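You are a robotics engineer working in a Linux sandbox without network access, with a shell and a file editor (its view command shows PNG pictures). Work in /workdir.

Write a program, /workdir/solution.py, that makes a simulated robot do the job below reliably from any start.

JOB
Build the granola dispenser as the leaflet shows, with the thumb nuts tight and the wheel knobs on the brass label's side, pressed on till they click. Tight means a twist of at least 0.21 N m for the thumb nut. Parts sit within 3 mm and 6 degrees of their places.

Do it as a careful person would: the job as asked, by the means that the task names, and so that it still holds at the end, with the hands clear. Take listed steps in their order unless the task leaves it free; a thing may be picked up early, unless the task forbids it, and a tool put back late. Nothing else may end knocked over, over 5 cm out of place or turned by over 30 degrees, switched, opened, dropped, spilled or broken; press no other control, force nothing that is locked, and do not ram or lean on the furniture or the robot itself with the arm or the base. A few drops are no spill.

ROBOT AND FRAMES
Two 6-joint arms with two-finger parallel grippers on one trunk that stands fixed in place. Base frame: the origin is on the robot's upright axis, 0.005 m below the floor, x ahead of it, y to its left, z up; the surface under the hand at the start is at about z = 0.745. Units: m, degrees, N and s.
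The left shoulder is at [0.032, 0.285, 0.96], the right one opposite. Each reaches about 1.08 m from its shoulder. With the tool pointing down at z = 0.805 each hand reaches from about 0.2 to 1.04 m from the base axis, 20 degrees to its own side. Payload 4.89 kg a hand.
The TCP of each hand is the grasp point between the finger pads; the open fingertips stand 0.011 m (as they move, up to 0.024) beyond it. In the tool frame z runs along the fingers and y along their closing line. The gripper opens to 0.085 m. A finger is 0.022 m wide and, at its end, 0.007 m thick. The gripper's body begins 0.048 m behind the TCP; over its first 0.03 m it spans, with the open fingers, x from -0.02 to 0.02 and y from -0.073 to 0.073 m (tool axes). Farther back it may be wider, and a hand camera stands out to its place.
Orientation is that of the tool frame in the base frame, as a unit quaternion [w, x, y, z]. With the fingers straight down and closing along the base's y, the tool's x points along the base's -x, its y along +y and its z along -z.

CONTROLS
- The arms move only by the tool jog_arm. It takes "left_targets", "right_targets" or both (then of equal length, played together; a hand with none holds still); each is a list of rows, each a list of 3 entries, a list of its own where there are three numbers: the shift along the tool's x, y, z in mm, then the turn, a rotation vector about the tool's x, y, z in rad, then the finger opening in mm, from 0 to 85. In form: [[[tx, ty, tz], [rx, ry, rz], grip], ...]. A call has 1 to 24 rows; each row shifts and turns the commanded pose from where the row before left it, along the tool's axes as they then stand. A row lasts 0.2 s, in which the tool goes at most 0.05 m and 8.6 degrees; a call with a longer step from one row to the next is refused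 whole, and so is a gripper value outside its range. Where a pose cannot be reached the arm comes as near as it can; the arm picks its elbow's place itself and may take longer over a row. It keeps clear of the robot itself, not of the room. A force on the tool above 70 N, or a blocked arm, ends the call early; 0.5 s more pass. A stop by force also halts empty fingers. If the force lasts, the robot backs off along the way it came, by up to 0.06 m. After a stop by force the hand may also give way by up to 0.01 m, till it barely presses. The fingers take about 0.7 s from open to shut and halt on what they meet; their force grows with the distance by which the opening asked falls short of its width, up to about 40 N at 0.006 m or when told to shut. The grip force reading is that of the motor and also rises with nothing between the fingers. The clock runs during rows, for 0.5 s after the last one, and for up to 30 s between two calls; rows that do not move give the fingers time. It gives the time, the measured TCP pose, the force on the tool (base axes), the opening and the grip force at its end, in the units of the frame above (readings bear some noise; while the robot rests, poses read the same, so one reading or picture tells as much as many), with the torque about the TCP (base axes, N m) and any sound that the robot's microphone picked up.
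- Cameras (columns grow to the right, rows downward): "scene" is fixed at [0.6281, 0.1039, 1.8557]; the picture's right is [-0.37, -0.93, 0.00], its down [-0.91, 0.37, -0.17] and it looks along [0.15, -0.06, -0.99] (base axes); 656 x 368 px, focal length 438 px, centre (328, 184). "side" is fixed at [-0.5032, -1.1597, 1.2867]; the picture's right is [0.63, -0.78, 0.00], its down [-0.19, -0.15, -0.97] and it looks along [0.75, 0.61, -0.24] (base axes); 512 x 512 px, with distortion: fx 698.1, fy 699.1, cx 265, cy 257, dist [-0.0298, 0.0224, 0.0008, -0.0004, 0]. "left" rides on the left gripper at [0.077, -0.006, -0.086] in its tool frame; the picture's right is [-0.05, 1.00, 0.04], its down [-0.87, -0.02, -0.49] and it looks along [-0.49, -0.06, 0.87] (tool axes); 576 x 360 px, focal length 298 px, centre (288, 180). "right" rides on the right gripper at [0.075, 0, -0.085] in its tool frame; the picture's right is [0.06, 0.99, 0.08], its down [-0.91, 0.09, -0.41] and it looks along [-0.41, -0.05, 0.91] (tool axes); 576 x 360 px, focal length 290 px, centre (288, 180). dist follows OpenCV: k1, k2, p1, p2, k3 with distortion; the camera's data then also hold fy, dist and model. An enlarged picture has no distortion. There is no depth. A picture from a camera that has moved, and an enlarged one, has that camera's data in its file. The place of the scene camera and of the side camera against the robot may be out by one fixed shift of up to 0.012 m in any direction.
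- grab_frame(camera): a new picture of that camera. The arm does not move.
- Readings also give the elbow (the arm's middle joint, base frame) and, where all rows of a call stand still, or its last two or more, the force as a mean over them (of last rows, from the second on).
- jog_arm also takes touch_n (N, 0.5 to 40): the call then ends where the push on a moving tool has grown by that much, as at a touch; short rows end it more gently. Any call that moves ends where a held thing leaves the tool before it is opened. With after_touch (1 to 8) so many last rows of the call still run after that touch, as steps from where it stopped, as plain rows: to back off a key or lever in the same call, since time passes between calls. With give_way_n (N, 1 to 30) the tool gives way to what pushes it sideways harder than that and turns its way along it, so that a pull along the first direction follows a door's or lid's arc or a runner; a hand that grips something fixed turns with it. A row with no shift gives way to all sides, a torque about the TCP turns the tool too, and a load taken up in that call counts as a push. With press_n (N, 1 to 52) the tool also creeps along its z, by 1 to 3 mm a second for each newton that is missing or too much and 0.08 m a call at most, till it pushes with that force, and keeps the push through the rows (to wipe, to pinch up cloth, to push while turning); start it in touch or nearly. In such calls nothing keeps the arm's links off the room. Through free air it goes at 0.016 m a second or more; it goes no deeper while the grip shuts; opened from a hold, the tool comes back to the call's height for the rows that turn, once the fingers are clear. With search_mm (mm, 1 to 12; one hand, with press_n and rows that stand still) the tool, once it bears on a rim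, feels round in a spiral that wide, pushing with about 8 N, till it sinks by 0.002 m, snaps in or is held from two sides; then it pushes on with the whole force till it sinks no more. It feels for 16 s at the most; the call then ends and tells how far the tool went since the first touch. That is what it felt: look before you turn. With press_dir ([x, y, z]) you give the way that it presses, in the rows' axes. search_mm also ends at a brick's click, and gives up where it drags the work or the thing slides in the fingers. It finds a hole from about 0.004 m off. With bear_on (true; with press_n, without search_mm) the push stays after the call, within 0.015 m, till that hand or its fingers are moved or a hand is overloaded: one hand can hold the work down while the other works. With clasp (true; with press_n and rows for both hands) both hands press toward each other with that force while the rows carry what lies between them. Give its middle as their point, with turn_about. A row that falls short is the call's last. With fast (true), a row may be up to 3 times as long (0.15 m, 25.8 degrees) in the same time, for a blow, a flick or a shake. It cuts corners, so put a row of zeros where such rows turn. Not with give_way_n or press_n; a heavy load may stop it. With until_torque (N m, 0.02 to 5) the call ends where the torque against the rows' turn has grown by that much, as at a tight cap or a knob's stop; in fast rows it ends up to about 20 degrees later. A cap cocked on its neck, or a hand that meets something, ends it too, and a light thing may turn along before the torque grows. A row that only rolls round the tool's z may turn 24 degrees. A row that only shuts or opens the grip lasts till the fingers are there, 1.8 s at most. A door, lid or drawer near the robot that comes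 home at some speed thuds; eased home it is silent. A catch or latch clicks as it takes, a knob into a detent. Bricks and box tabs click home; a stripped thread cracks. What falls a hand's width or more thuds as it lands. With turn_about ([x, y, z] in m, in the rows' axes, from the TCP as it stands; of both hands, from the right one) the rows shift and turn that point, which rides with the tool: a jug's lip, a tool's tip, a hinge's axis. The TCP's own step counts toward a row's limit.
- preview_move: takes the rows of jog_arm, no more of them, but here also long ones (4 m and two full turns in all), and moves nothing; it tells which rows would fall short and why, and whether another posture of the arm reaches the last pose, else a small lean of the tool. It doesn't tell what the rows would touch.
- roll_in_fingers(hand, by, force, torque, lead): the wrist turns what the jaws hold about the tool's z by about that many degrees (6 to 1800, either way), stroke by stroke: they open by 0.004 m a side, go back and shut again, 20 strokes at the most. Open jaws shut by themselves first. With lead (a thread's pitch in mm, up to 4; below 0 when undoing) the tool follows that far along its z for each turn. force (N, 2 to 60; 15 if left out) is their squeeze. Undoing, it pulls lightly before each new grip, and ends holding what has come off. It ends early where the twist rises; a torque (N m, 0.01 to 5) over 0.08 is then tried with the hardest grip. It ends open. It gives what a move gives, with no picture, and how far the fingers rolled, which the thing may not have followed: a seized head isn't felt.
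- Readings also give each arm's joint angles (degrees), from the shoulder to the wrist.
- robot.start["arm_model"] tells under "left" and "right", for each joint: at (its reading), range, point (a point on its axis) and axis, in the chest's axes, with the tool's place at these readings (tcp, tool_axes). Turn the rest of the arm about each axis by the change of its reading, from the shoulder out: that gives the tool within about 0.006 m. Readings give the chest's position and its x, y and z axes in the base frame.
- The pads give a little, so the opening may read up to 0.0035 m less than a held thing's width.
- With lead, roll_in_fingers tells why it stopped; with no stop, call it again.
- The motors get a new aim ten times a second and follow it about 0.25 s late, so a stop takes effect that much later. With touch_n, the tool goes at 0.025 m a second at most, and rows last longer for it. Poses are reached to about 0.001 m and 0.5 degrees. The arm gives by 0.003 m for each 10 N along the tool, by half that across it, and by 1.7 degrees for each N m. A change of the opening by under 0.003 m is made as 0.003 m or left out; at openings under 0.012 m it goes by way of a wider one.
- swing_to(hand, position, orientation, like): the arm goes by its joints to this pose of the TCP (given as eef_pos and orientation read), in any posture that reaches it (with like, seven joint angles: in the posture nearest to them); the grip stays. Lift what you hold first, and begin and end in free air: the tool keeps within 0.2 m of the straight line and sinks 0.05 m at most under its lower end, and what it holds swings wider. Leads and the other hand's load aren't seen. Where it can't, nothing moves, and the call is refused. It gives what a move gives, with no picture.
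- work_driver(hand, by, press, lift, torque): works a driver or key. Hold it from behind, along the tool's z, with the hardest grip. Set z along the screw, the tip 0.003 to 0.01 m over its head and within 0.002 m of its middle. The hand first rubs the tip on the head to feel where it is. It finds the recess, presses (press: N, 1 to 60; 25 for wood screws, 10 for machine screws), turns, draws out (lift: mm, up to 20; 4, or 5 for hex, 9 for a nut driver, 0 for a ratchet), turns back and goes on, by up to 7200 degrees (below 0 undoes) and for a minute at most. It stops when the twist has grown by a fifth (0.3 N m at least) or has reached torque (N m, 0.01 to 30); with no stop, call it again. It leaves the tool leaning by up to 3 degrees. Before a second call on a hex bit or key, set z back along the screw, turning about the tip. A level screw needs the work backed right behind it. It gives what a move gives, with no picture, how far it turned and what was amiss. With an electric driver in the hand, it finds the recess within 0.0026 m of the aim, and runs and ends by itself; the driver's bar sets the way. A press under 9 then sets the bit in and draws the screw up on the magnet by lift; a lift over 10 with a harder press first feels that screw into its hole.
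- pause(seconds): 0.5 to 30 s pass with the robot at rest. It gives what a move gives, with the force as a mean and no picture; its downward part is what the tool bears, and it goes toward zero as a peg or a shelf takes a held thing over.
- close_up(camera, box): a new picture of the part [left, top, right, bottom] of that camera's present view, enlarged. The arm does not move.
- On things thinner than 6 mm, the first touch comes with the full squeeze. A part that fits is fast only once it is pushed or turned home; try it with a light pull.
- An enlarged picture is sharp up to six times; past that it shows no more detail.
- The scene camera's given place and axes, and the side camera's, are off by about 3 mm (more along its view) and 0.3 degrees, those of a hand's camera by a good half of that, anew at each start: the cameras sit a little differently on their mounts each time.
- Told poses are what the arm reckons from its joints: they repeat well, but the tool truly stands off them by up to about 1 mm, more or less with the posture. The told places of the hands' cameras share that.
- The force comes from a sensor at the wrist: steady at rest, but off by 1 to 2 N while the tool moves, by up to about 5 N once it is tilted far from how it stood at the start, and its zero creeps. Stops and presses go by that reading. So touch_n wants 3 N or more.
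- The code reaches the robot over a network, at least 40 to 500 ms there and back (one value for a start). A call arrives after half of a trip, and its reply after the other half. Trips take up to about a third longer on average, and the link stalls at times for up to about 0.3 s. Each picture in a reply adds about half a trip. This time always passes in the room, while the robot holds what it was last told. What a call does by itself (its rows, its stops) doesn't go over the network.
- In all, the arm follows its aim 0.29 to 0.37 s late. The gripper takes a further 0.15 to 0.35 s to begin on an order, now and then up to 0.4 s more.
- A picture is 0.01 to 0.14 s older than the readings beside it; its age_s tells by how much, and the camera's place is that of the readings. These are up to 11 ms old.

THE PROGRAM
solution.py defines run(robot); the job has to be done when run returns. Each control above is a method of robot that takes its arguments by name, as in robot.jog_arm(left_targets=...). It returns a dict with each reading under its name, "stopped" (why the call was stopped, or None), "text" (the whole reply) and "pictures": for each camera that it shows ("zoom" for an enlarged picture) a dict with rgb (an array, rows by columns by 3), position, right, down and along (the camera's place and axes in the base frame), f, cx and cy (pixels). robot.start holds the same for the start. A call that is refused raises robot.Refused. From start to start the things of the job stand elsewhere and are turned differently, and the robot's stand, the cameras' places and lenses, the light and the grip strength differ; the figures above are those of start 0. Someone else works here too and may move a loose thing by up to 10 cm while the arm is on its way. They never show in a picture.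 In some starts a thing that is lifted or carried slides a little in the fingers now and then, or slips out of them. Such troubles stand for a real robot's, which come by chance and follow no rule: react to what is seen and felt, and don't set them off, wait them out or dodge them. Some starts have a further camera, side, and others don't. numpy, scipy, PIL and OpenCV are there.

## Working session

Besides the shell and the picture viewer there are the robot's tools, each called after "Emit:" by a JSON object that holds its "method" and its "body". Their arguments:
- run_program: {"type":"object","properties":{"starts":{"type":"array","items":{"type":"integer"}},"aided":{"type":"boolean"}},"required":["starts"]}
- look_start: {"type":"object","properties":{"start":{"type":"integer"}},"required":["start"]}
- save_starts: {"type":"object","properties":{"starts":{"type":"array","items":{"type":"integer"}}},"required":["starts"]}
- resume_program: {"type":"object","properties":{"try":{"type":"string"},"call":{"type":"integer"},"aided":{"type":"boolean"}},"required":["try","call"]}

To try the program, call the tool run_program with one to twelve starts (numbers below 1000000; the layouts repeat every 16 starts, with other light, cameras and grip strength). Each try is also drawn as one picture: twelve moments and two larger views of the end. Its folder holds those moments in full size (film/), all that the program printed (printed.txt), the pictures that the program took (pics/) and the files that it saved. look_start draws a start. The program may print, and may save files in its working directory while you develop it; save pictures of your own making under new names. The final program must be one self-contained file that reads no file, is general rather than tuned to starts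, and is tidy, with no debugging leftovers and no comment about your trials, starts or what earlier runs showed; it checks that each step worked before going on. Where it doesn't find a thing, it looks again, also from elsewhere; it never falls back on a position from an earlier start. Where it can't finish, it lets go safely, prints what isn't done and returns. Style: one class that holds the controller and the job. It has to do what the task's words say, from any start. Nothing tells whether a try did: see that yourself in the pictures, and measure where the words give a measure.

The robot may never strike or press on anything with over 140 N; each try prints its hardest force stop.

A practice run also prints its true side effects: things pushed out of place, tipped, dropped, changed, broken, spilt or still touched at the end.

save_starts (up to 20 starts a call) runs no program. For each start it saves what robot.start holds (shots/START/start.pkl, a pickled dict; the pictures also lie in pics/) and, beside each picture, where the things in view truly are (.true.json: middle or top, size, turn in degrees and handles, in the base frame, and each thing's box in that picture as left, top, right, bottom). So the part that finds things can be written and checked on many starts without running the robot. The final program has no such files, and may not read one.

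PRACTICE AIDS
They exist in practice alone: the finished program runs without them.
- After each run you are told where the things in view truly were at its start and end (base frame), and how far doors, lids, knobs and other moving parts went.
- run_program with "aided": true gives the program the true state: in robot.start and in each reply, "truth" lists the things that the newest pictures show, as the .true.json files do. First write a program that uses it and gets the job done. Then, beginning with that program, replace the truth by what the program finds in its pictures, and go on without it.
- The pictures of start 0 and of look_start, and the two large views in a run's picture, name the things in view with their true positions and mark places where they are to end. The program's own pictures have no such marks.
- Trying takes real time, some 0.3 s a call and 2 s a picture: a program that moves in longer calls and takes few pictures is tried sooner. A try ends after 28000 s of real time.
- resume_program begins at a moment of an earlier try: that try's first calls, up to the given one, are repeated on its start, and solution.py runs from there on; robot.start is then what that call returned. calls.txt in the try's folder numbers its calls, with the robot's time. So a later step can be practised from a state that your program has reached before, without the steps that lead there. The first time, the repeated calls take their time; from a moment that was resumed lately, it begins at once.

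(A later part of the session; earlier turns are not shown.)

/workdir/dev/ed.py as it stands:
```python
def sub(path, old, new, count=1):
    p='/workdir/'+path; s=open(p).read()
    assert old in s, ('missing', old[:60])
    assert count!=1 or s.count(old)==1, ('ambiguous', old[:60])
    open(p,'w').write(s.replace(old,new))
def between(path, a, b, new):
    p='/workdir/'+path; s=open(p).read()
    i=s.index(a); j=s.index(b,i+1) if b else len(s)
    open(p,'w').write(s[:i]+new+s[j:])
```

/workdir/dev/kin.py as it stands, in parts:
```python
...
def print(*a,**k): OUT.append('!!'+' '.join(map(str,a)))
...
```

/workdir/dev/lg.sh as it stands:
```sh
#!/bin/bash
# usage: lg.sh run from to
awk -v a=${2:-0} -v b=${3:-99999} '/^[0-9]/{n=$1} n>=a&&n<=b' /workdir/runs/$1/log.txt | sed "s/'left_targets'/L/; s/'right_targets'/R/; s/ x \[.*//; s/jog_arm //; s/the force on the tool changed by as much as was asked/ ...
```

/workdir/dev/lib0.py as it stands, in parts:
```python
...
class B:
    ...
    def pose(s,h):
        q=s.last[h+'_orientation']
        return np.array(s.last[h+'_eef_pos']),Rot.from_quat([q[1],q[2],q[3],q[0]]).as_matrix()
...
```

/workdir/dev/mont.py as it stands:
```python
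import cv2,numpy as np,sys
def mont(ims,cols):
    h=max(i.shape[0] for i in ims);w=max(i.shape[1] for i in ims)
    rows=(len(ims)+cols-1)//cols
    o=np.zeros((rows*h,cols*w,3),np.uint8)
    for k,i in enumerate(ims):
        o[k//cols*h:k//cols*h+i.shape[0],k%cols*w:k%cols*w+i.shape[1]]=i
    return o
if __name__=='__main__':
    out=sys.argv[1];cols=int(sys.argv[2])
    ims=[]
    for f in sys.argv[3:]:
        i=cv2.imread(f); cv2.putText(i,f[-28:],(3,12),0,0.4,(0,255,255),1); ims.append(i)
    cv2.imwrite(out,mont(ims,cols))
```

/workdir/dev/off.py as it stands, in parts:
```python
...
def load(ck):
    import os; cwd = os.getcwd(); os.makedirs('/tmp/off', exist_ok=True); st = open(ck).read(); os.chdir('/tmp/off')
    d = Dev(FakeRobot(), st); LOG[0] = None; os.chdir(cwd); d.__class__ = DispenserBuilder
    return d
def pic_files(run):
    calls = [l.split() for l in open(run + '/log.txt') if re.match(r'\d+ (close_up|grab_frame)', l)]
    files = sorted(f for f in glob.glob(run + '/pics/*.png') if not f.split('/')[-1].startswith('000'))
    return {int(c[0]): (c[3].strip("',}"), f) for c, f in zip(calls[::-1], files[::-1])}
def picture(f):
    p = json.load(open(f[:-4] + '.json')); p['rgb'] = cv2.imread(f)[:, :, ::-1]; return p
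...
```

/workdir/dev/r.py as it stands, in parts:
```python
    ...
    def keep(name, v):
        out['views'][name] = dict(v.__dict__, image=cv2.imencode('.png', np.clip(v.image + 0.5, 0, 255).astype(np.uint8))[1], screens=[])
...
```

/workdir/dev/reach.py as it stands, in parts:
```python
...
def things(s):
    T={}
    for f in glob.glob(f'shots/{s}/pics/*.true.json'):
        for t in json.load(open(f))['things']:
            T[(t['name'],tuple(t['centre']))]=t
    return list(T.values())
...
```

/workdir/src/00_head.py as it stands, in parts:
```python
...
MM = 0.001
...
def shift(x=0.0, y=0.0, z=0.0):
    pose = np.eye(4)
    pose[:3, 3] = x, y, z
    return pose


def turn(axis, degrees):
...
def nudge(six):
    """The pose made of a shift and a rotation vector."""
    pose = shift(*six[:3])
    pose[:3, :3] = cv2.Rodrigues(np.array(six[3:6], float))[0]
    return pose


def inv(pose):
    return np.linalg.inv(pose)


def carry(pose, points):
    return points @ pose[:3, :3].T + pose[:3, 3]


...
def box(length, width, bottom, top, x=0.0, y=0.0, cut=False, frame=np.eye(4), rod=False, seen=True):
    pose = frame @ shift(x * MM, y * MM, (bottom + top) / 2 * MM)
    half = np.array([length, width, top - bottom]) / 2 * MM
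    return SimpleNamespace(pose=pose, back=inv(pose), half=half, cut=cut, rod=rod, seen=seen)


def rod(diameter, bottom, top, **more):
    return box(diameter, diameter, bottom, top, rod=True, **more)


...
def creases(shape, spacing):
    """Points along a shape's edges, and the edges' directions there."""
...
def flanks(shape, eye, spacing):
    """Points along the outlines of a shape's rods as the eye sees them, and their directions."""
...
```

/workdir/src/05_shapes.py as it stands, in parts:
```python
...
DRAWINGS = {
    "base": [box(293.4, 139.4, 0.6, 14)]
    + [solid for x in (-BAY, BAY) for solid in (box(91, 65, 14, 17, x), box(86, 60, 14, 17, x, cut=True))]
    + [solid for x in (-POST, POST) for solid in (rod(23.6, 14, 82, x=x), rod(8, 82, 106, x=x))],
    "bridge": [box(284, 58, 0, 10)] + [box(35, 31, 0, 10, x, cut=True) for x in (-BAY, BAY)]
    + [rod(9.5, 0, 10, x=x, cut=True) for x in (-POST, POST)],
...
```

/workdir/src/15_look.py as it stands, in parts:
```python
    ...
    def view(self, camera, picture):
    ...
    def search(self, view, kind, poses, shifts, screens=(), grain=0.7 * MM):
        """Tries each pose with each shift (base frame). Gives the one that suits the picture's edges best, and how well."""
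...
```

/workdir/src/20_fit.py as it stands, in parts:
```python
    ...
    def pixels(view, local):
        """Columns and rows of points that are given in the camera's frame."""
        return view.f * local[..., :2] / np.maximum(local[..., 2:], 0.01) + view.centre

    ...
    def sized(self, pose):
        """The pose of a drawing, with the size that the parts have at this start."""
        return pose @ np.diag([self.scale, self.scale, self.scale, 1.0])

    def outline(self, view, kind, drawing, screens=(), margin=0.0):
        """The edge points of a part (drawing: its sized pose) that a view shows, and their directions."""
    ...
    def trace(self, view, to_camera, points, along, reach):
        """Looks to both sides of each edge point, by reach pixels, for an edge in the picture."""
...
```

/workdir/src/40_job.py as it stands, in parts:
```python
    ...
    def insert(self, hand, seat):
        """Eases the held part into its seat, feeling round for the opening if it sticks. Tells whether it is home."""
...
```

View /workdir/v/a.png

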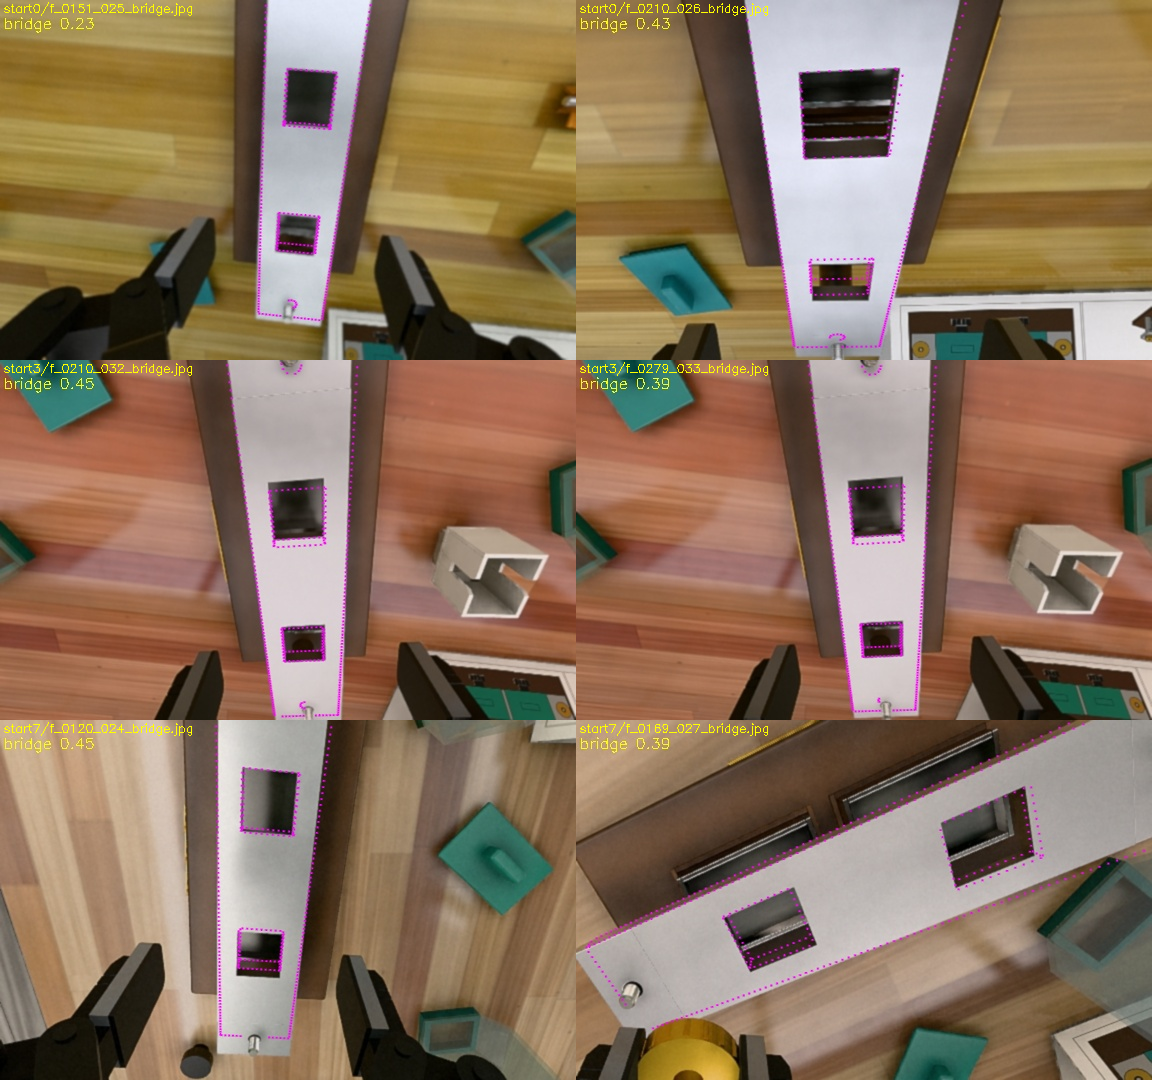

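```bash
cd /workdir && cat dev/dims.py; cat dev/reach.py | head -12; ls runs/022_start8 | head -30; ls runs/022_start8/pics | head -8
```

```text
import sys; sys.path.insert(0,'/workdir/dev')
from geo import *
from scipy.spatial import cKDTree
PAR={
'base':(dict(L=294,W=140,H=11,dx=52,rl=91,rw=65,rh=16,il=86,iw=60,px=127,pd=24,ph=83,sd=8,sh=107),lambda L,W,H,dx,rl,rw,rh,il,iw,px,pd,ph,sd,sh:[box(L,W,0,H)]+[s for x in(-dx,dx) for s in(box(rl,rw,H,rh,x),box(il,iw,H,rh,x,cut=True))]+[s for x in(-px,px) for s in(rod(pd,H,ph,x=x),rod(sd,ph,sh,x=x))]),
'bridge':(dict(L=284,W=58,H=10,dx=52,a=33,b=32,px=127,d=9.5),lambda L,W,H,dx,a,b,px,d:[box(L,W,0,H)]+[box(a,b,0,H,x,cut=True) for x in(-dx,dx)]+[rod(d,0,H,x=x,cut=True) for x in(-px,px)]),
'dish':(dict(L=84,W=58,H=16,l=79,w=53,f=2.5),lambda L,W,H,l,w,f:[box(L,W,0,H),box(l,w,f,H,cut=True)]),
'nut':(dict(D=29.6,b=5,H=15,d=8.4),lambda D,b,H,d:[rod(D,b,H),rod(d,0,H,cut=True)]),
'chute':(dict(a=31,b=30,h=22,L=54,W=44,H=76,l=48,w=38,f=25,ia=27,ib=25,sw=9.4,sb=43),lambda a,b,h,L,W,H,l,w,f,ia,ib,sw,sb:[box(a,b,0,h),box(L,W,h,H),box(l,w,f,H,cut=True),box(ia,ib,0,f,cut=True),box(sw,W,sb,H,cut=True)]),
'wheel':(dict(d=8,a=26,b=43,hd=16,w=17.5,D=42,t=3),lambda d,a,b,hd,w,D,t:[rod(d,-a,b,frame=AXLE),rod(hd,-w,w,frame=AXLE)]+[box(D,t,-w,w,frame=AXLE@turn('z',g)) for g in(0,60,120)]),
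'knob':(dict(d=20,b=12,D=33.4,H=24),lambda d,b,D,H:[rod(d,0,b),rod(D,b,H)]),
'hopper':(dict(a=62,b=52,h=12,c=48,d=38,L=94,W=58,l=89,w=53,H=118),lambda a,b,h,c,d,L,W,l,w,H:[box(a,b,0,h),box(c,d,h-2,h,cut=True),box(a-6,b-6,0,h-2,cut=True),box(L,W,H-.3,H),box(l,w,H-.3,H,cut=True)]),
'lid':(dict(a=87,b=51,h=7,L=96,W=60,H=10,l=40,w=13,T=27),lambda a,b,h,L,W,H,l,w,T:[box(a,b,0,h),box(L,W,h,H),box(l,w,H,T)]),
}
def solve(k,views,P,he,free=1.5,rounds=(3,2,1.5,1.2,1,.8,.6,.5,.5,.4)):
    d0,fn=PAR[k];names=list(d0);d=np.array([d0[n] for n in names],float);dd=d.copy()
    nv=len(views)
    spread=np.array([.002,.002,.0005,.02]+[.0004]*3+[.001]*3+[.0004]*(3*nv))
    x=np.zeros(len(spread))
    def tc(x,i): return inv(views[i].told@nudge(x[4:10]+he)@shift(*x[10+3*i:13+3*i]))@v.sized(P@nudge([x[0],x[1],x[2],0,0,x[3]]))
    for it,reach in enumerate(rounds):
        DRAWINGS[k]=fn(*d);v.edges[k]=creases(DRAWINGS[k],1.0731*MM)
        alt=[fn(*(d+1e-4*e)) for e in np.eye(len(d))];altc=[creases(a,1.0731*MM) for a in alt]
        J=[];Rr=[];W=[];SP=[]
        for i,w in enumerate(views):
            T=tc(x*spread,i);p,a=v.outline(w,k,w.pose@T)
            if len(p)<8: continue
            eye=inv(T)[:3,3]
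            span=max(1.5,reach*MM*w.f/np.median(carry(T,p)[:,2]))
            found,n,wt=v.trace(w,T,p,a,span)
            f=lambda T,p:((v.pixels(w,carry(T,p))-found)*n).sum(1)
            m=f(T,p);cols=[(f(tc((x+1e-3*e)*spread,i),p)-m)/1e-3 for e in np.eye(len(x))]
            for s_,c_ in zip(alt,altc):
                q=np.concatenate([c_[0],flanks(s_,eye,1.5*MM)[0]]);ds,ix=cKDTree(q).query(p)
                cols.append(np.where(ds<1e-6,(f(T,q[ix])-m)/1e-4,0)*free*(it>0))
            J.append(np.stack(cols,1));Rr.append(m);W.append(wt);SP.append(np.full(len(m),span))
        J,m,W,SP=map(np.concatenate,(J,Rr,W,SP));z=np.r_[x,(d-dd)/free]
        for _ in range(8):
            tr=.25*W/(1+(3*m/SP)**2)**2;N=J.T@(J*tr[:,None])+np.eye(len(z));st=np.linalg.solve(N,-J.T@(tr*m)-z);z+=st;m+=J@st
        x=z[:len(x)];d=dd+z[len(x):]*free
    sd=np.sqrt(np.diag(np.linalg.inv(N)))[len(x):]*free
    print(k,' '.join(f'{n}={a:.2f}({s:.2f})' for n,a,s in zip(names,d,sd)),'| pose',(x*spread)[:10]*1000)
    return [draw(v,w,k,tc(x*spread,i)) for i,w in enumerate(views)]
if __name__=='__main__':
  ims={}
  for k in PAR:
    views,x,y,yaw=S[k];P=shift(x,y,0.7300+(0.0177 if k=='wheel' else 0))@turn('z',yaw)
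    he=np.array([1.1,.8,-2.7,0,0,0] if k in('dish','wheel') else [.8,1.5,2.0,-.5,0,0])*1e-3
    ims[k]=solve(k,views,P,he)
  cv2.imwrite('/workdir/v/a.png',mont(ims['wheel']+ims['hopper']+ims['lid']+ims['base'][1:4],3))
import json,glob,pickle,numpy as np
def things(s):
    T={}
    for f in glob.glob(f'shots/{s}/pics/*.true.json'):
        for t in json.load(open(f))['things']:
            T[(t['name'],tuple(t['centre']))]=t
    return list(T.values())
if __name__=='__main__':
  for s in range(16):
    T=things(s);out=[]
    for t in T:
        c=np.array(t['centre'][:2])
calls.txt
ck_0039.txt
ck_0043.txt
ck_0061.txt
ck_0104.txt
ck_0119.txt
ck_0129.txt
ck_0163.txt
ck_0204.txt
ck_0219.txt
ck_0239.txt
ck_0257.txt
ck_0290.txt
ck_0323.txt
ck_0374.txt
ck_0439.txt
ck_0475.txt
ck_0492.txt
ck_0529.txt
f_0001_001_pads.jpg
f_0003_002_pads.jpg
f_0020_003_bridge.jpg
f_0020_004_bridge.jpg
f_0042_005_base.jpg
f_0047_006_dish.jpg
f_0050_007_dish.jpg
f_0053_008_base.jpg
f_0054_009_dish.jpg
f_0054_010_dish.jpg
f_0061_011_dish.jpg
000_left.json
000_left.png
000_right.json
000_right.png
000_scene.json
000_scene.png
000_side.json
000_side.png
```

```bash
cd /workdir && cat > dev/dims2.py <<'EOF'
exec(open('/workdir/dev/off.py').read())
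from scipy.spatial import cKDTree
from reach import things
PAR={
'base':(dict(L=293.4,W=139.4,b=0.6,H=15,dx=51,rl=91,rw=65,rh=18,il=86,iw=60,px=126,pd=23.6,ph=82.5,sd=8,sh=106.5),lambda L,W,b,H,dx,rl,rw,rh,il,iw,px,pd,ph,sd,sh:[box(L,W,b,H)]+[s for x in(-dx,dx) for s in(box(rl,rw,H,rh,x),box(il,iw,H,rh,x,cut=True))]+[s for x in(-px,px) for s in(rod(pd,H,ph,x=x),rod(sd,ph,sh,x=x))]),
'bridge':(dict(L=284,W=58,H=10,dx=51,a=35,b=31,px=126,d=9.5),lambda L,W,H,dx,a,b,px,d:[box(L,W,0,H)]+[box(a,b,0,H,x,cut=True) for x in(-dx,dx)]+[rod(d,0,H,x=x,cut=True) for x in(-px,px)]),
'dish':(dict(L=84,W=58,H=16,l=79,w=53,f=3),lambda L,W,H,l,w,f:[box(L,W,0,H),box(l,w,f,H,cut=True)]),
'chute':(dict(a=34,b=30,z=2,h=22,L=54,W=44,H=76,l=48,w=38,f=25,ia=28,ib=24,sw=9.2,sb=43.4),lambda a,b,z,h,L,W,H,l,w,f,ia,ib,sw,sb:[box(a,b,z,h),box(L,W,h,H),box(l,w,f,H,cut=True),box(ia,ib,0,f,cut=True),box(sw,W,sb,H,cut=True)]),
}
def gather(kind,runs,mounted=False):
    out=[]
    for run in runs:
        d=load(sorted(glob.glob(run+'/ck*'))[0]); pf=pic_files(run); st=int(run.split('start')[1]); n=0
        tz=[t for t in things(st%16 if st>39 else st) if 'base' in t['name']][0]['foot_top_z'][0] if st<40 else d.table
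        for l in open(run+'/log.txt'):
            m=re.search(r'fit %s \[(\d+)\] share (\S+) \[(\S+) (\S+) (\S+) \| (\S+) (\S+) (\S+)\]'%kind,l)
            if m and float(m[2])>0.3 and abs(float(m[5])/1000-tz)<0.004 and n<6:
                cam,f=pf[int(m[1])]
                if cam=='scene': continue
                v=d.view(cam,picture(f)); v.screens=[]; n+=1
                out.append((d,v,shift(float(m[3])*MM,float(m[4])*MM,tz)@turn('z',float(m[8]))))
    return out
def solve(k,items,free=2.0,rounds=(3,2,1.5,1.2,1,.8,.6,.5,.5)):
    d0,fn=PAR[k];names=list(d0);d=np.array([d0[n] for n in names],float);dd=d.copy()
    spread=np.array([.003,.003,.0007,.003,.003,.03]); X=np.zeros((len(items),6))
    for it,reach in enumerate(rounds):
        DRAWINGS[k]=fn(*d);E=creases(DRAWINGS[k],1.5731*MM)
        alt=[fn(*(d+1e-4*e)) for e in np.eye(len(d))];altc=[creases(a,1.5731*MM) for a in alt]
        rows=[]
        for i,(v,w,P) in enumerate(items):
            v.edges[k]=E; tc=lambda x: inv(w.pose)@v.sized(P@nudge(x*spread)); x=X[i]
            T=tc(x);p,a=v.outline(w,k,w.pose@T); eye=inv(T)[:3,3]
            span=max(1.5,reach*MM*w.f/np.median(carry(T,p)[:,2]))
            found,n,wt=v.trace(w,T,p,a,span)
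            f=lambda T,p:((v.pixels(w,carry(T,p))-found)*n).sum(1)
            m=f(T,p);cols=[(f(tc(x+1e-3*e),p)-m)/1e-3 for e in np.eye(6)]
            for s_,c_ in zip(alt,altc):
                q=np.concatenate([c_[0],flanks(s_,eye,1.5*MM)[0]]);ds,ix=cKDTree(q).query(p)
                cols.append(np.where(ds<1e-6,(f(T,q[ix])-m)/1e-4,0)*free*(it>0))
            rows.append([np.stack(cols,1),m,wt,span])
        z=(d-dd)/free
        for _ in range(8):
            N=np.eye(len(z)); b=-z.copy(); keep=[]
            for i,(J,m,W,SP) in enumerate(rows):
                tr=.1*W/(1+(3*m/SP)**2)**2; H=J.T@(J*tr[:,None]); g=-J.T@(tr*m)
                A=np.linalg.inv(H[:6,:6]+np.eye(6)); g6=g[:6]-X[i]
                N+=H[6:,6:]-H[6:,:6]@A@H[:6,6:]; b+=g[6:]-H[6:,:6]@A@g6; keep.append((A,g6,H[:6,6:]))
            st=np.linalg.solve(N,b); z+=st
            for i,(A,g6,B) in enumerate(keep):
                sx=A@(g6-B@st); X[i]+=sx; rows[i][1]=rows[i][1]+rows[i][0]@np.r_[sx,st]
        d=dd+z*free
    sd=np.sqrt(np.diag(np.linalg.inv(N)))*free
    print(k,len(items),' '.join(f'{n}={a:.2f}({s:.2f})' for n,a,s in zip(names,d,sd)),'| z mean %.2f sd %.2f'%(X[:,2].mean()*.7,X[:,2].std()*.7),'tilt sd',np.degrees(X[:,3:5].std(0)*.003))
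for k in sys.argv[2:]: solve(k,gather(k,sorted(glob.glob(f'runs/{sys.argv[1]}*'))))
EOF
time python3 dev/dims2.py 022 base bridge dish chute
```

```text
base 62 L=292.68(0.45) W=138.76(0.22) b=2.70(0.31) H=14.68(0.28) dx=51.25(0.08) rl=91.12(0.16) rw=62.51(0.12) rh=18.28(0.27) il=86.16(0.15) iw=62.43(0.11) px=126.27(0.19) pd=23.47(0.08) ph=83.50(0.21) sd=7.73(0.12) sh=105.93(0.23) | z mean 0.01 sd 0.45 tilt sd [0.05 0.04]
bridge 37 L=283.72(0.26) W=58.20(0.07) H=9.78(0.16) dx=50.96(0.06) a=34.80(0.09) b=30.94(0.07) px=125.93(0.17) d=8.85(0.20) | z mean -0.01 sd 0.42 tilt sd [0.   0.03]
dish 62 L=83.92(0.08) W=57.54(0.05) H=15.28(0.05) l=78.32(0.08) w=52.45(0.05) f=3.47(0.07) | z mean 0.01 sd 0.38 tilt sd [0.02 0.03]
chute 20 a=34.03(0.23) b=29.85(0.27) z=2.06(0.57) h=22.40(0.47) L=53.88(0.16) W=44.02(0.14) H=76.08(0.32) l=48.04(0.15) w=38.14(0.13) f=26.23(0.48) ia=27.72(0.23) ib=23.59(0.30) sw=8.69(0.07) sb=43.74(0.44) | z mean 0.02 sd 0.47 tilt sd [0.02 0.04]
real	0m45.768s
user	0m45.316s
sys	0m0.886s
```

```bash
cd /workdir && sed -i "s/dict(L=293.4,W=139.4,b=0.6,H=15,dx=51,rl=91,rw=65,rh=18,il=86,iw=60,px=126,pd=23.6,ph=82.5,sd=8,sh=106.5)/dict(L=293,W=139,b=2,H=16,dx=51,rl=92,rw=66,rh=19,il=86,iw=60,px=126,pd=23.6,ph=83.5,sd=8,sh=106.5)/; s/rounds=(3,2,1.5,1.2,1,.8,.6,.5,.5)/rounds=(1.2,1,.8,.8,.6,.6,.5,.5)/" dev/dims2.py && python3 dev/dims2.py 022 base; cat > /tmp/x.py <<'EOF'
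exec(open('/workdir/dev/off.py').read())
ims=[]
for run,ns in (('runs/022_start6',None),('runs/022_start3',None),('runs/022_start15',None)):
    pf=pic_files(run)
    fs=sorted(glob.glob(run+'/f_*base.jpg'))
    for f in (fs[1],fs[3]):
        n=int(f.split('f_')[1][:4]); im=cv2.imread(pf[n][1]); ims.append((255*(im/255.)**0.55).astype(np.uint8))
cv2.imwrite('v/a.png',mont(ims,2))
EOF
python3 /tmp/x.py
```

```text
base 62 L=291.57(0.45) W=139.49(0.22) b=2.82(0.31) H=15.37(0.28) dx=51.04(0.08) rl=90.87(0.15) rw=65.08(0.13) rh=19.07(0.27) il=85.74(0.15) iw=59.65(0.12) px=126.23(0.19) pd=23.61(0.07) ph=82.97(0.21) sd=7.75(0.12) sh=105.79(0.24) | z mean -0.00 sd 0.37 tilt sd [0.02 0.03]
```

View /workdir/v/a.png

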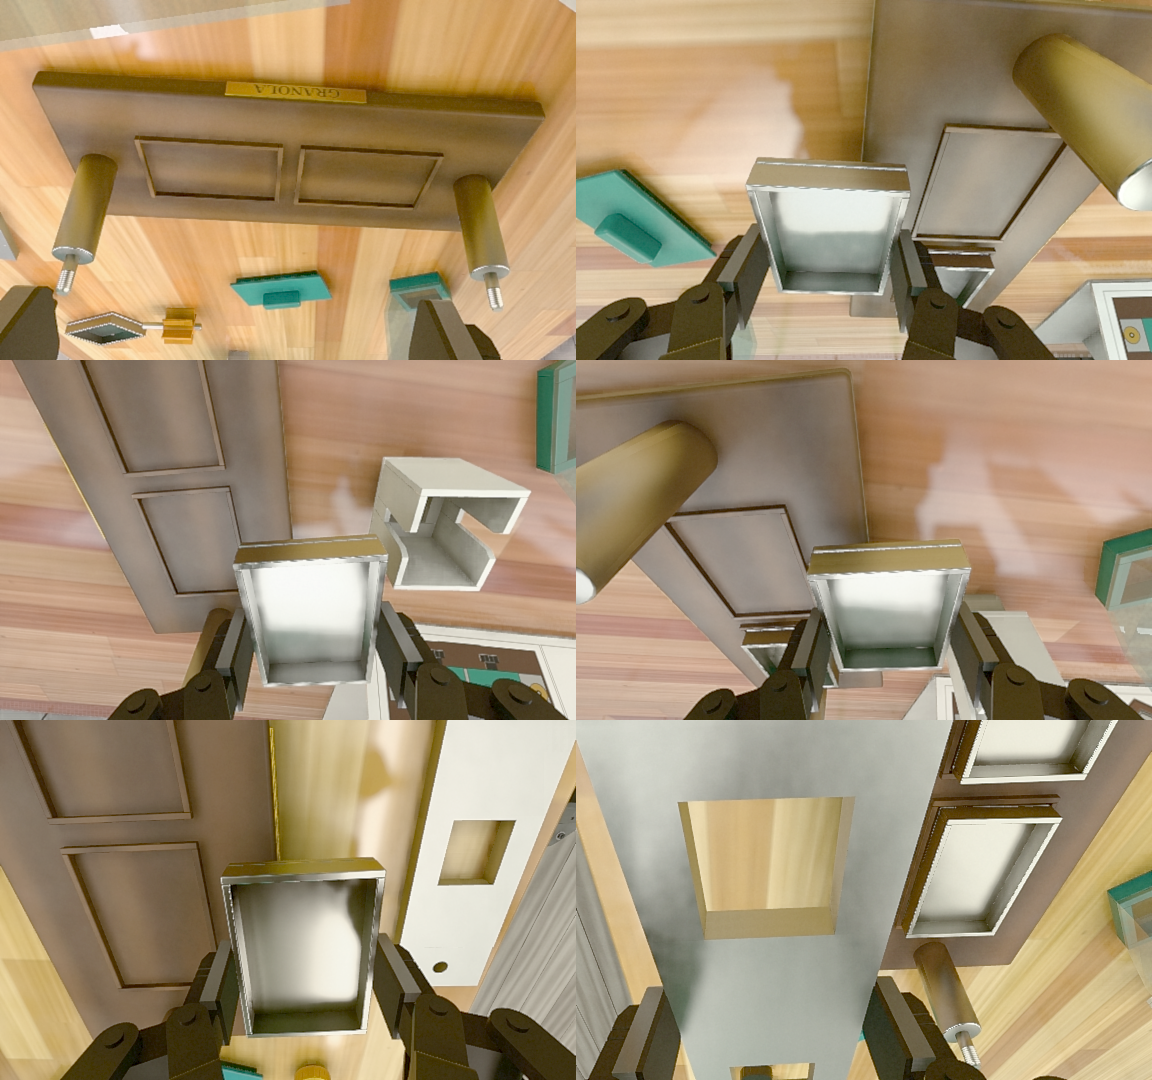

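```bash
cd /workdir && python3 - <<'EOF'
import sys; sys.path.insert(0,'dev')
from ed import *
between('dev/dims2.py',"'base':(","'bridge':(","""'base':(dict(L=292.2,W=138.6,b=1.2,H=15,dx=51,rl=91,rw=65,rh=19.2,il=86,iw=60,px=126,pd=23.6,ph=83.5,sd=8,sh=106.5),lambda L,W,b,H,dx,rl,rw,rh,il,iw,px,pd,ph,sd,sh:[box(L,W,b,H),box(280,80,10,16,seen=False)]+[s for x in(-dx,dx) for s in(box(rl,rw,16,rh,x),box(il,iw,16,rh,x,cut=True))]+[s for x in(-px,px) for s in(rod(pd,16,ph,x=x),rod(sd,ph,sh,x=x))]),
""")
EOF
python3 dev/dims2.py 022 base
```

```text
base 62 L=292.53(0.21) W=138.29(0.11) b=2.74(0.10) H=14.74(0.06) dx=50.95(0.04) rl=90.80(0.09) rw=65.15(0.09) rh=19.57(0.05) il=85.44(0.09) iw=59.34(0.08) px=125.98(0.08) pd=23.57(0.06) ph=83.30(0.10) sd=7.76(0.12) sh=105.88(0.17) | z mean -0.03 sd 0.39 tilt sd [0.04 0.04]
```

```bash
cd /workdir && for r in 022_start1 022_start3 022_start4 022_start5 022_start8; do echo $r; grep -B9 "fingers missed" runs/$r/log.txt | grep -v close_up | sed "s/'left_targets'/L/; s/'right_targets'/R/; s/ x \[.*//; s/jog_arm //; s/the force on the tool changed.*/TOUCH/" | cut -c1-170; done
```

```text
022_start1
   # fit dish [51] share 0.97 [650.8 -443.3 739.3 | -0.00 0.00 -63.62]
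   # look dish moved [-1.7 -0.5 -0.3 | -0.00 0.01 -0.27]
52 {R: 3} 118.2 r [0.6415, -0.4255, 0.8082] F[-0.3, -0.5, 0.2] M[0.08, -0.04, 0.04] w0.0714 g0.1 
53 {R: 10, 'touch_n': 5} 121.0 r [0.6488, -0.4396, 0.7662] F[-0.2, 0.5, 0.4] M[-0.05, -0.01, 0.01] w0.0714 g0.0 
   # fit dish [54] share 0.06 [647.3 -445.8 739.4 | -0.00 0.00 -62.70]
   # look dish moved [0.7 -4.2 0.1 | -0.00 -0.00 0.92]
55 {R: 7} 123.9 r [0.6366, -0.4151, 0.8406] F[0.0, 0.0, -0.3] M[-0.01, 0.0, 0.0] w0.0714 g0.0 
   # Trying again: the fingers missed the dish.
022_start3
   # fit dish [123] share 0.82 [635.9 -516.8 731.5 | 0.01 0.01 33.36]
   # look dish moved [0.2 -0.1 -0.6 | 0.00 0.00 0.00]
124 {R: 3} 245.7 r [0.6187, -0.5278, 0.801] F[0.3, -1.1, 0.5] M[0.18, 0.07, 0.07] w0.0716 g0.0 
125 {R: 11, 'touch_n': 5} 248.9 r [0.632, -0.5188, 0.7585] F[-0.1, -1.4, 0.6] M[0.21, 0.02, 0.07] w0.0716 g0.0 
   # fit dish [126] share 0.19 [638.4 -519.4 731.7 | 0.01 0.01 33.39]
   # look dish moved [0.6 -3.6 0.3 | 0.00 0.00 0.03]
127 {R: 7} 252.1 r [0.609, -0.5341, 0.8337] F[0.4, -1.0, -0.3] M[0.19, 0.05, 0.06] w0.0716 g0.1 
   # Trying again: the fingers missed the dish.
022_start4
   # fit dish [82] share 0.97 [750.4 96.9 735.0 | 0.00 0.01 -5.95]
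   # look dish moved [-1.0 -0.1 -0.1 | -0.00 0.00 0.03]
83 {R: 3} 184.0 r [0.7502, 0.0969, 0.8037] F[-0.7, 0.1, 0.9] M[-0.01, -0.09, 0.0] w0.0696 g0.0 
84 {R: 10, 'touch_n': 5} 186.9 r [0.7504, 0.0966, 0.76] F[-0.7, 0.4, 0.5] M[-0.07, -0.11, 0.01] w0.0696 g0.2 
   # fit dish [85] share 0.31 [750.4 94.5 735.0 | 0.00 0.01 -5.83]
   # look dish moved [0.2 -2.4 -0.1 | 0.00 0.00 0.13]
86 {R: 7} 189.8 r [0.75, 0.0966, 0.8401] F[-0.6, 0.5, 0.3] M[-0.07, -0.09, -0.01] w0.0696 g0.1 
   # Trying again: the fingers missed the dish.
022_start5
344 {R: 24} 1097.7 r [0.7241, -0.3347, 0.8441] F[1.9, 0.3, 1.6] M[-0.13, 0.07, 0.14] w0.0472 g0.1 
345 {R: 4} 1099.5 r [0.7241, -0.3348, 0.7988] F[1.7, 0.5, 1.6] M[-0.13, 0.07, 0.14] w0.0472 g0.0 
   # travel miss [0.2 0.4 -0.2 | 0.11 -0.02 -0.10]
   # fit knob [346] share 0.90 [659.6 -298.4 733.2 | -0.00 -0.00 -30.00]
   # look knob moved [1.7 -0.4 -0.4 | -0.00 -0.00 0.00]
347 {R: 3} 1101.8 r [0.6987, -0.3212, 0.7811] F[2.1, 0.1, 1.4] M[-0.07, 0.1, 0.13] w0.0472 g0.0 
348 {R: 11, 'touch_n': 5} 1104.4 r [0.6778, -0.3085, 0.7674] F[2.4, 0.1, 2.2] M[-0.11, 0.12, 0.12] w0.0472 g0.3 stopped in row 8 (right hand): TOUCH
349 {R: 6} 1106.7 r [0.7253, -0.3362, 0.7979] F[1.5, 0.5, 0.8] M[-0.09, 0.13, 0.14] w0.0472 g0.0 
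   # Trying again: the fingers missed the knob.
022_start8
   # fit hopper [376] share 0.92 [967.1 -108.2 745.2 | 0.00 -0.00 1.65]
   # look hopper moved [0.1 1.6 -0.2 | 0.00 0.00 0.44]
377 {R: 3} 1008.9 r [0.9286, -0.1094, 0.8829] F[0.2, -1.1, 1.8] M[0.07, 0.2, 0.13] w0.068 g0.1 
378 {R: 10, 'touch_n': 5} 1011.6 r [0.9606, -0.1084, 0.8514] F[-0.2, -0.8, 1.9] M[0.03, 0.18, 0.09] w0.068 g0.0 
   # fit hopper [379] share 0.00 [968.5 -109.6 745.2 | 0.00 -0.00 -0.30]
   # look hopper moved [1.4 -1.4 -0.0 | -0.00 -0.00 -1.95]
380 {R: 7} 1014.0 r [0.9039, -0.1097, 0.9077] F[0.5, -0.6, 1.0] M[0.01, 0.15, 0.06] w0.068 g0.0 
   # Trying again: the fingers missed the hopper.
--
   # fit hopper [398] share 0.88 [967.0 -108.2 745.3 | 0.00 -0.00 1.62]
   # look hopper moved [-0.0 1.7 -0.1 | 0.00 -0.00 0.40]
399 {R: 3} 1039.8 r [0.9284, -0.1086, 0.8831] F[-0.2, -1.0, 2.0] M[0.04, 0.17, 0.13] w0.068 g0.1 
400 {R: 11, 'touch_n': 5} 1042.8 r [0.9602, -0.1078, 0.8523] F[-0.2, -0.7, 1.9] M[0.02, 0.18, 0.1] w0.068 g0.1 
   # fit hopper [401] share 0.19 [968.2 -109.5 745.4 | 0.00 -0.00 -0.28]
   # look hopper moved [1.2 -1.4 0.0 | -0.00 -0.00 -1.90]
402 {R: 7} 1045.2 r [0.9034, -0.1093, 0.9082] F[1.1, -0.7, 1.0] M[0.03, 0.21, 0.08] w0.068 g0.0 
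   # Trying again: the fingers missed the hopper.
```

```bash
cd /workdir && python3 dev/mont.py v/a.png 3 runs/022_start1/f_0054*.jpg runs/022_start3/f_0126*.jpg runs/022_start4/f_0085*.jpg runs/022_start8/f_0379*.jpg runs/022_start8/f_0401*.jpg runs/022_start5/f_0346*.jpg $(for r in 0 9; do grep -B2 -m9 "dish isn't" runs/022_start$r/log.txt | grep "fit dish" | awk -v r=$r '$6>0.15{gsub(/[\[\]]/,"",$4); printf "runs/022_start%s/f_%04d*.jpg ", r,$4}'; done); grep -B3 "knob isn't" runs/022_start2/log.txt | tail -4 | cut -c1-150;  grep -B3 -m1 "hopper isn't" runs/022_start4/log.txt | cut -c1-150
```

```text
340 close_up {'camera': 'left', 'box': [232, 111, 328, 171]}  6.00 times; it has an f, cx and cy of its own
   # fit knob [340] share 0.42 [841.9 221.2 858.4 | -90.08 59.82 -37.60]
   # look knob moved [-0.5 1.9 2.1 | 0.27 0.16 0.00]
   # Trying again: the knob isn't where it was.
431 close_up {'camera': 'right', 'box': [112, 0, 480, 229]}  1.57 times; it has an f, cx and cy of its own
   # fit hopper [431] share 0.16 [1038.6 -193.9 736.1 | -0.00 -0.00 -6.53]
   # look hopper moved [6.9 -6.5 0.1 | 0.00 -0.00 -1.74]
   # Trying again: the hopper isn't where it was.
```

View /workdir/v/a.png

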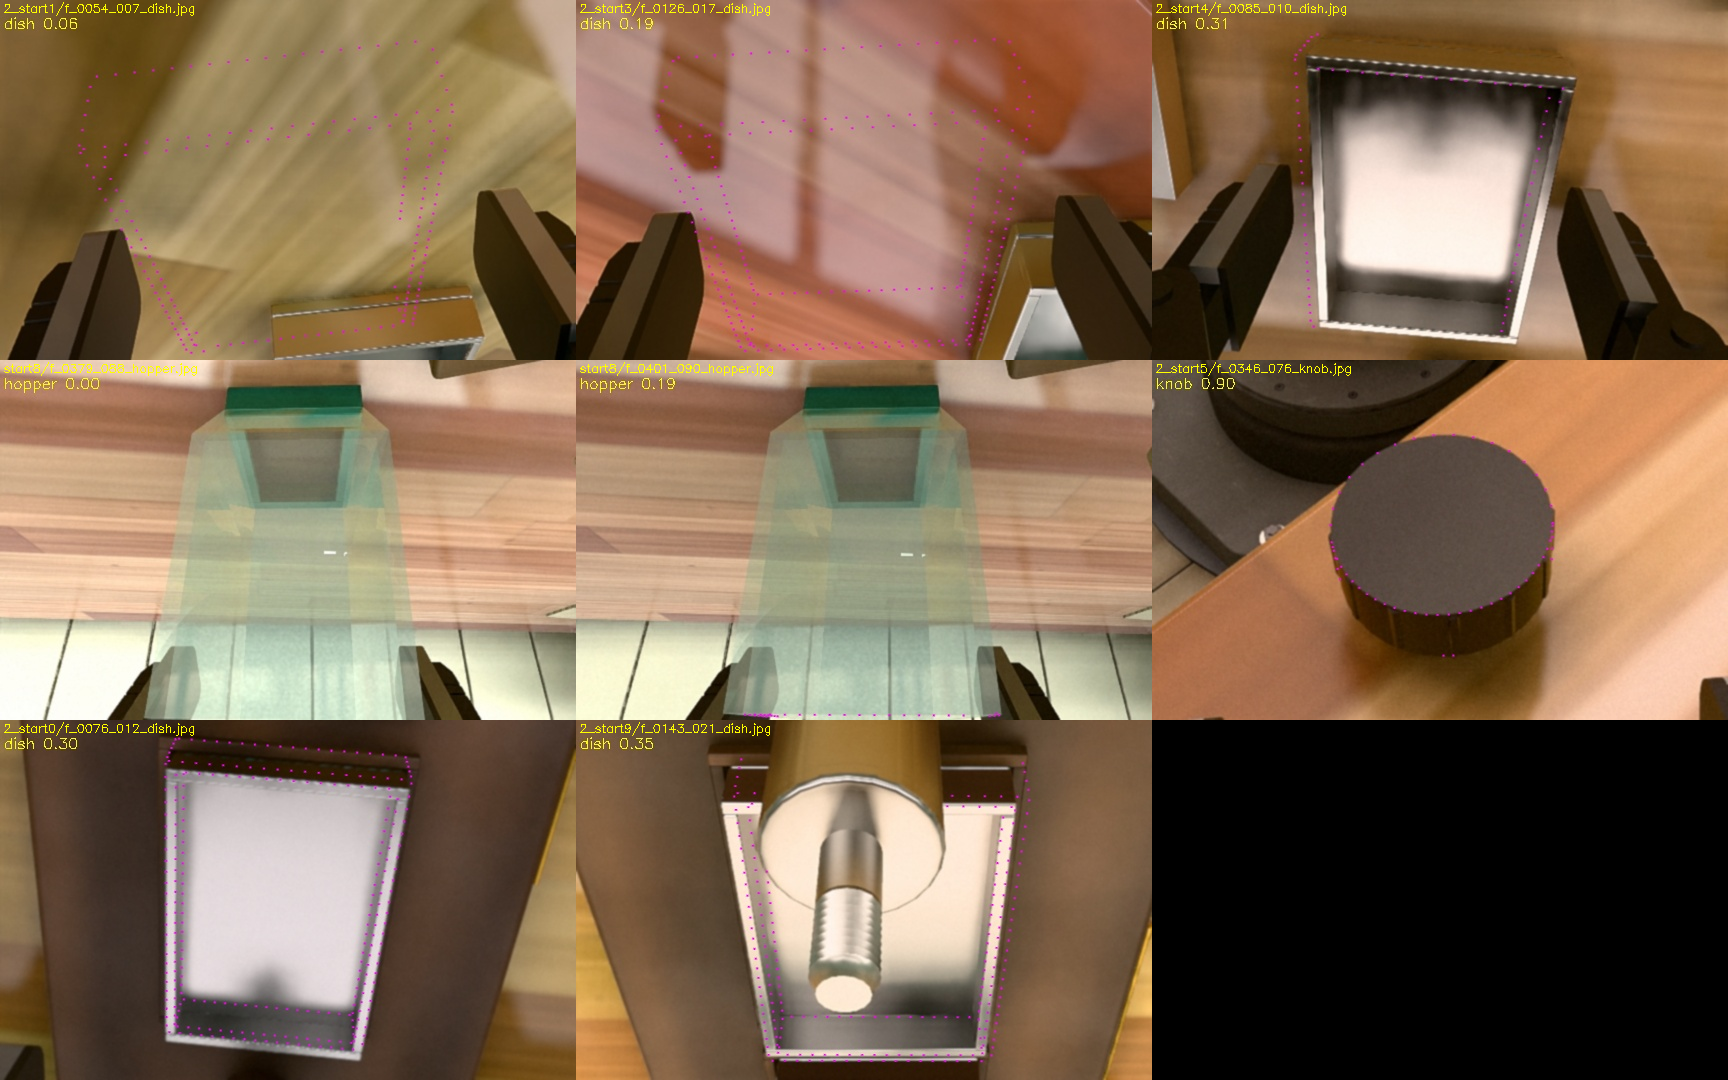

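```bash
cd /workdir && grep -h "roll_in" runs/022_start1/log.txt | sed "s/ x \[.*//" | cut -c1-420; for r in 2 4 5 8 15; do grep -h "roll_in" runs/022_start$r/log.txt | sed "s/.*rolled by\|.*rolled//; s/ x \[.*//" | cut -c1-22 | tr '\n' ' '; echo; done; W=190 dev/lg.sh 022_start8 352 374 | grep -v "close_up\|travel miss"; grep -A30 "missed the knob" runs/022_start5/log.txt | grep "fit knob"
```

```text
191 roll_in_fingers {'hand': 'left', 'by': 1800, 'lead': 1.25, 'torque': 0.33} 457.9 l [0.8672, 0.0802, 0.867] F[-0.5, 0.4, 0.3] M[-0.07, -0.07, -0.01] w0.0441 g0.0 fingers rolled: 1050.0 | strokes: 7
192 roll_in_fingers {'hand': 'left', 'by': 1800, 'lead': 1.25, 'torque': 0.33} 521.7 l [0.8671, 0.0799, 0.8655] F[-0.4, 0.2, 0.2] M[-0.02, -0.05, 0.0] w0.0441 g0.0 fingers rolled: 900.0 | strokes: 6
193 roll_in_fingers {'hand': 'left', 'by': 1800, 'lead': 1.25, 'torque': 0.33} 581.5 l [0.8668, 0.08, 0.8645] F[-0.3, 0.3, -0.1] M[-0.04, -0.05, -0.02] w0.0437 g0.0 fingers rolled: 612.0 | strokes: 6 | stopped: the twist at the wrist rose to the torque asked for
194 roll_in_fingers {'hand': 'left', 'by': -1800, 'lead': -1.25, 'torque': 0.66} 653.3 l [0.8669, 0.0801, 0.8668] F[-0.1, 0.3, 0.0] M[-0.04, -0.01, -0.02] w0.0425 g0.0 fingers rolled: -880.0 | strokes: 6
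: 1070.0 | strokes: 7 : 818.0 | strokes: 7 | : 1050.0 | strokes: 7 : 843.0 | strokes: 7 | 
: 1050.0 | strokes: 7 : 900.0 | strokes: 6 : 361.0 | strokes: 5 | : 1050.0 | strokes: 7 : 900.0 | strokes: 6 : 361.0 | strokes: 5 | 
: 1050.0 | strokes: 7 : 900.0 | strokes: 6 : 203.0 | strokes: 4 | : 1040.0 | strokes: 7 : 900.0 | strokes: 6 : 228.0 | strokes: 4 | 
: 1050.0 | strokes: 7 : 741.0 | strokes: 7 | : 1060.0 | strokes: 7 : 721.0 | strokes: 7 | 
: 1050.0 | strokes: 7 : 900.0 | strokes: 6 : 431.0 | strokes: 5 | : 1050.0 | strokes: 7 : 910.0 | strokes: 6 : 431.0 | strokes: 5 | 
   # fit knob [352] share 0.61 [825.8 187.1 896.9 | -101.54 -89.95 113.54]
   # fit knob [352] share 0.93 [823.2 186.7 898.3 | -147.45 -89.91 159.59]
   # in hand change [-0.4 0.0 -1.1 | -0.07 -0.10 -0.13]
353 {R: 13} 952.8 r [0.7346, 0.0825, 0.8626] F[0.7, -1.1, 1.9] M[0.06, 0.2, 0.11] w0.0303 g45.6 
354 {R: 4} 954.3 r [0.7556, 0.0865, 0.8633] F[-0.2, -0.6, 0.9] M[0.01, 0.04, 0.05] w0.0303 g45.7 
355 {R: 3} 955.7 r [0.7556, 0.0865, 0.8634] F[-0.1, -0.6, 0.8] M[0.01, 0.04, 0.07] w0.0303 g46.2 
356 {R: 9, touch_n: 4} 958.1 r [0.7701, 0.0898, 0.8629] F[-0.6, -1.0, 1.5] M[0.0, 0.15, 0.06] w0.0303 g45.7 stopped in row 9: TOUCH (line)
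   # thread 0 0 [0.0 -0.3 0.4 | 0.04 -0.04 90.00]
357 {R: 1} 959.1 r [0.7693, 0.0897, 0.8631] F[0.9, -0.6, 1.1] M[0.01, 0.18, 0.07] w0.0303 g46.3 
358 {R: 2} 961.0 r [0.7692, 0.0897, 0.8632] F[0.9, -0.3, 1.4] M[0.0, 0.19, 0.06] w0.0462 g0.1 
359 {R: 8} 963.4 r [0.7305, 0.0815, 0.9319] F[0.8, -0.4, 1.6] M[0.0, 0.2, 0.04] w0.0462 g0.0 
   # fit knob [360] share 0.48 [792.3 95.5 856.4 | -139.66 -89.81 153.18]
   # look knob moved [-1.0 0.9 1.0 | 1.41 -0.01 -0.00]
   # result [-0.9 -1.1 2.2 | 1.42 -0.15 90.12]
361 {R: 17} 967.9 r [0.8182, 0.0559, 0.9511] F[-0.6, 0.8, 0.6] M[-0.18, -0.09, -0.01] w0.0853 g0.1 
   # fit chute [362] share 0.91 [822.7 100.1 812.6 | 0.18 0.08 -77.98]
   # look chute moved [-0.8 -0.4 -0.4 | -0.01 0.00 0.08]
363 {R: 5} 969.9 r [0.813, 0.0762, 0.9165] F[0.1, 0.5, 0.8] M[-0.13, 0.0, 0.04] w0.0853 g0.1 
364 {R: 10, touch_n: 4} 972.7 r [0.8083, 0.0953, 0.8818] F[0.4, 0.3, 0.9] M[-0.12, 0.02, 0.06] w0.0853 g0.0 
365 {R: 5} 979.3 r [0.8073, 0.0952, 0.8843] F[-4.7, -1.3, 5.3] M[-0.21, 0.23, 0.08] w0.0704 g45.8 
   # squeeze 0.0704 0.07017949792655553 0
366 {R: 2} 981.7 r [0.8064, 0.0947, 0.8846] F[0.3, 0.8, 0.3] M[-0.15, 0.02, 0.06] w0.0853 g0.1 
367 {R: 8} 984.0 r [0.8173, 0.0562, 0.9515] F[-0.3, 0.9, 0.0] M[-0.13, -0.03, 0.0] w0.0853 g0.0 
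368 {R: 4} 985.6 r [0.8173, 0.0679, 0.9418] F[-0.4, 0.5, 1.1] M[-0.14, -0.08, 0.02] w0.0853 g0.1 
   # fit chute [369] share 0.95 [821.9 99.7 812.3 | 0.17 0.08 -77.88]
   # look chute moved [0.2 -0.9 -0.3 | -0.01 0.00 0.10]
370 {R: 5} 987.7 r [0.813, 0.0808, 0.9038] F[0.2, 0.6, 0.9] M[-0.13, 0.01, 0.06] w0.0853 g0.1 
371 {R: 10, touch_n: 4} 990.5 r [0.8102, 0.0941, 0.866] F[0.3, 0.3, 1.3] M[-0.13, 0.03, 0.06] w0.0853 g0.0 
372 {R: 5} 997.1 r [0.8103, 0.0941, 0.8671] F[0.3, 0.7, 3.2] M[-0.13, 0.04, 0.06] w0.0755 g46.5 heard: snap
   # squeeze 0.0755 0.07579385776067997 1
373 {R: 2} 998.6 r [0.8103, 0.0942, 0.8663] F[0.2, 0.8, 0.6] M[-0.16, 0.02, 0.04] w0.0853 g0.1 
374 {R: 8} 1001.0 r [0.8158, 0.0669, 0.9413] F[-0.1, 0.8, -0.1] M[-0.14, 0.0, 0.01] w0.0853 g0.0 
   # STEP fit_knob (knob, -1) True 1001.0 cpu 88
   # checkpoint 374 fit_knob (knob, -1)
   # STEP fetch_from_behind (hopper,) True 1001.0 cpu 88
   # checkpoint 374 fetch_from_behind (hopper,)
   # plan cost 3.88 right tilt -45 w 0.054 hopper direct True
   # fit knob [369] share 0.95 [681.4 -345.4 733.2 | -0.00 -0.00 -45.00]
   # fit knob [372] share 0.98 [681.4 -345.2 733.3 | -0.00 -0.00 -45.00]
```

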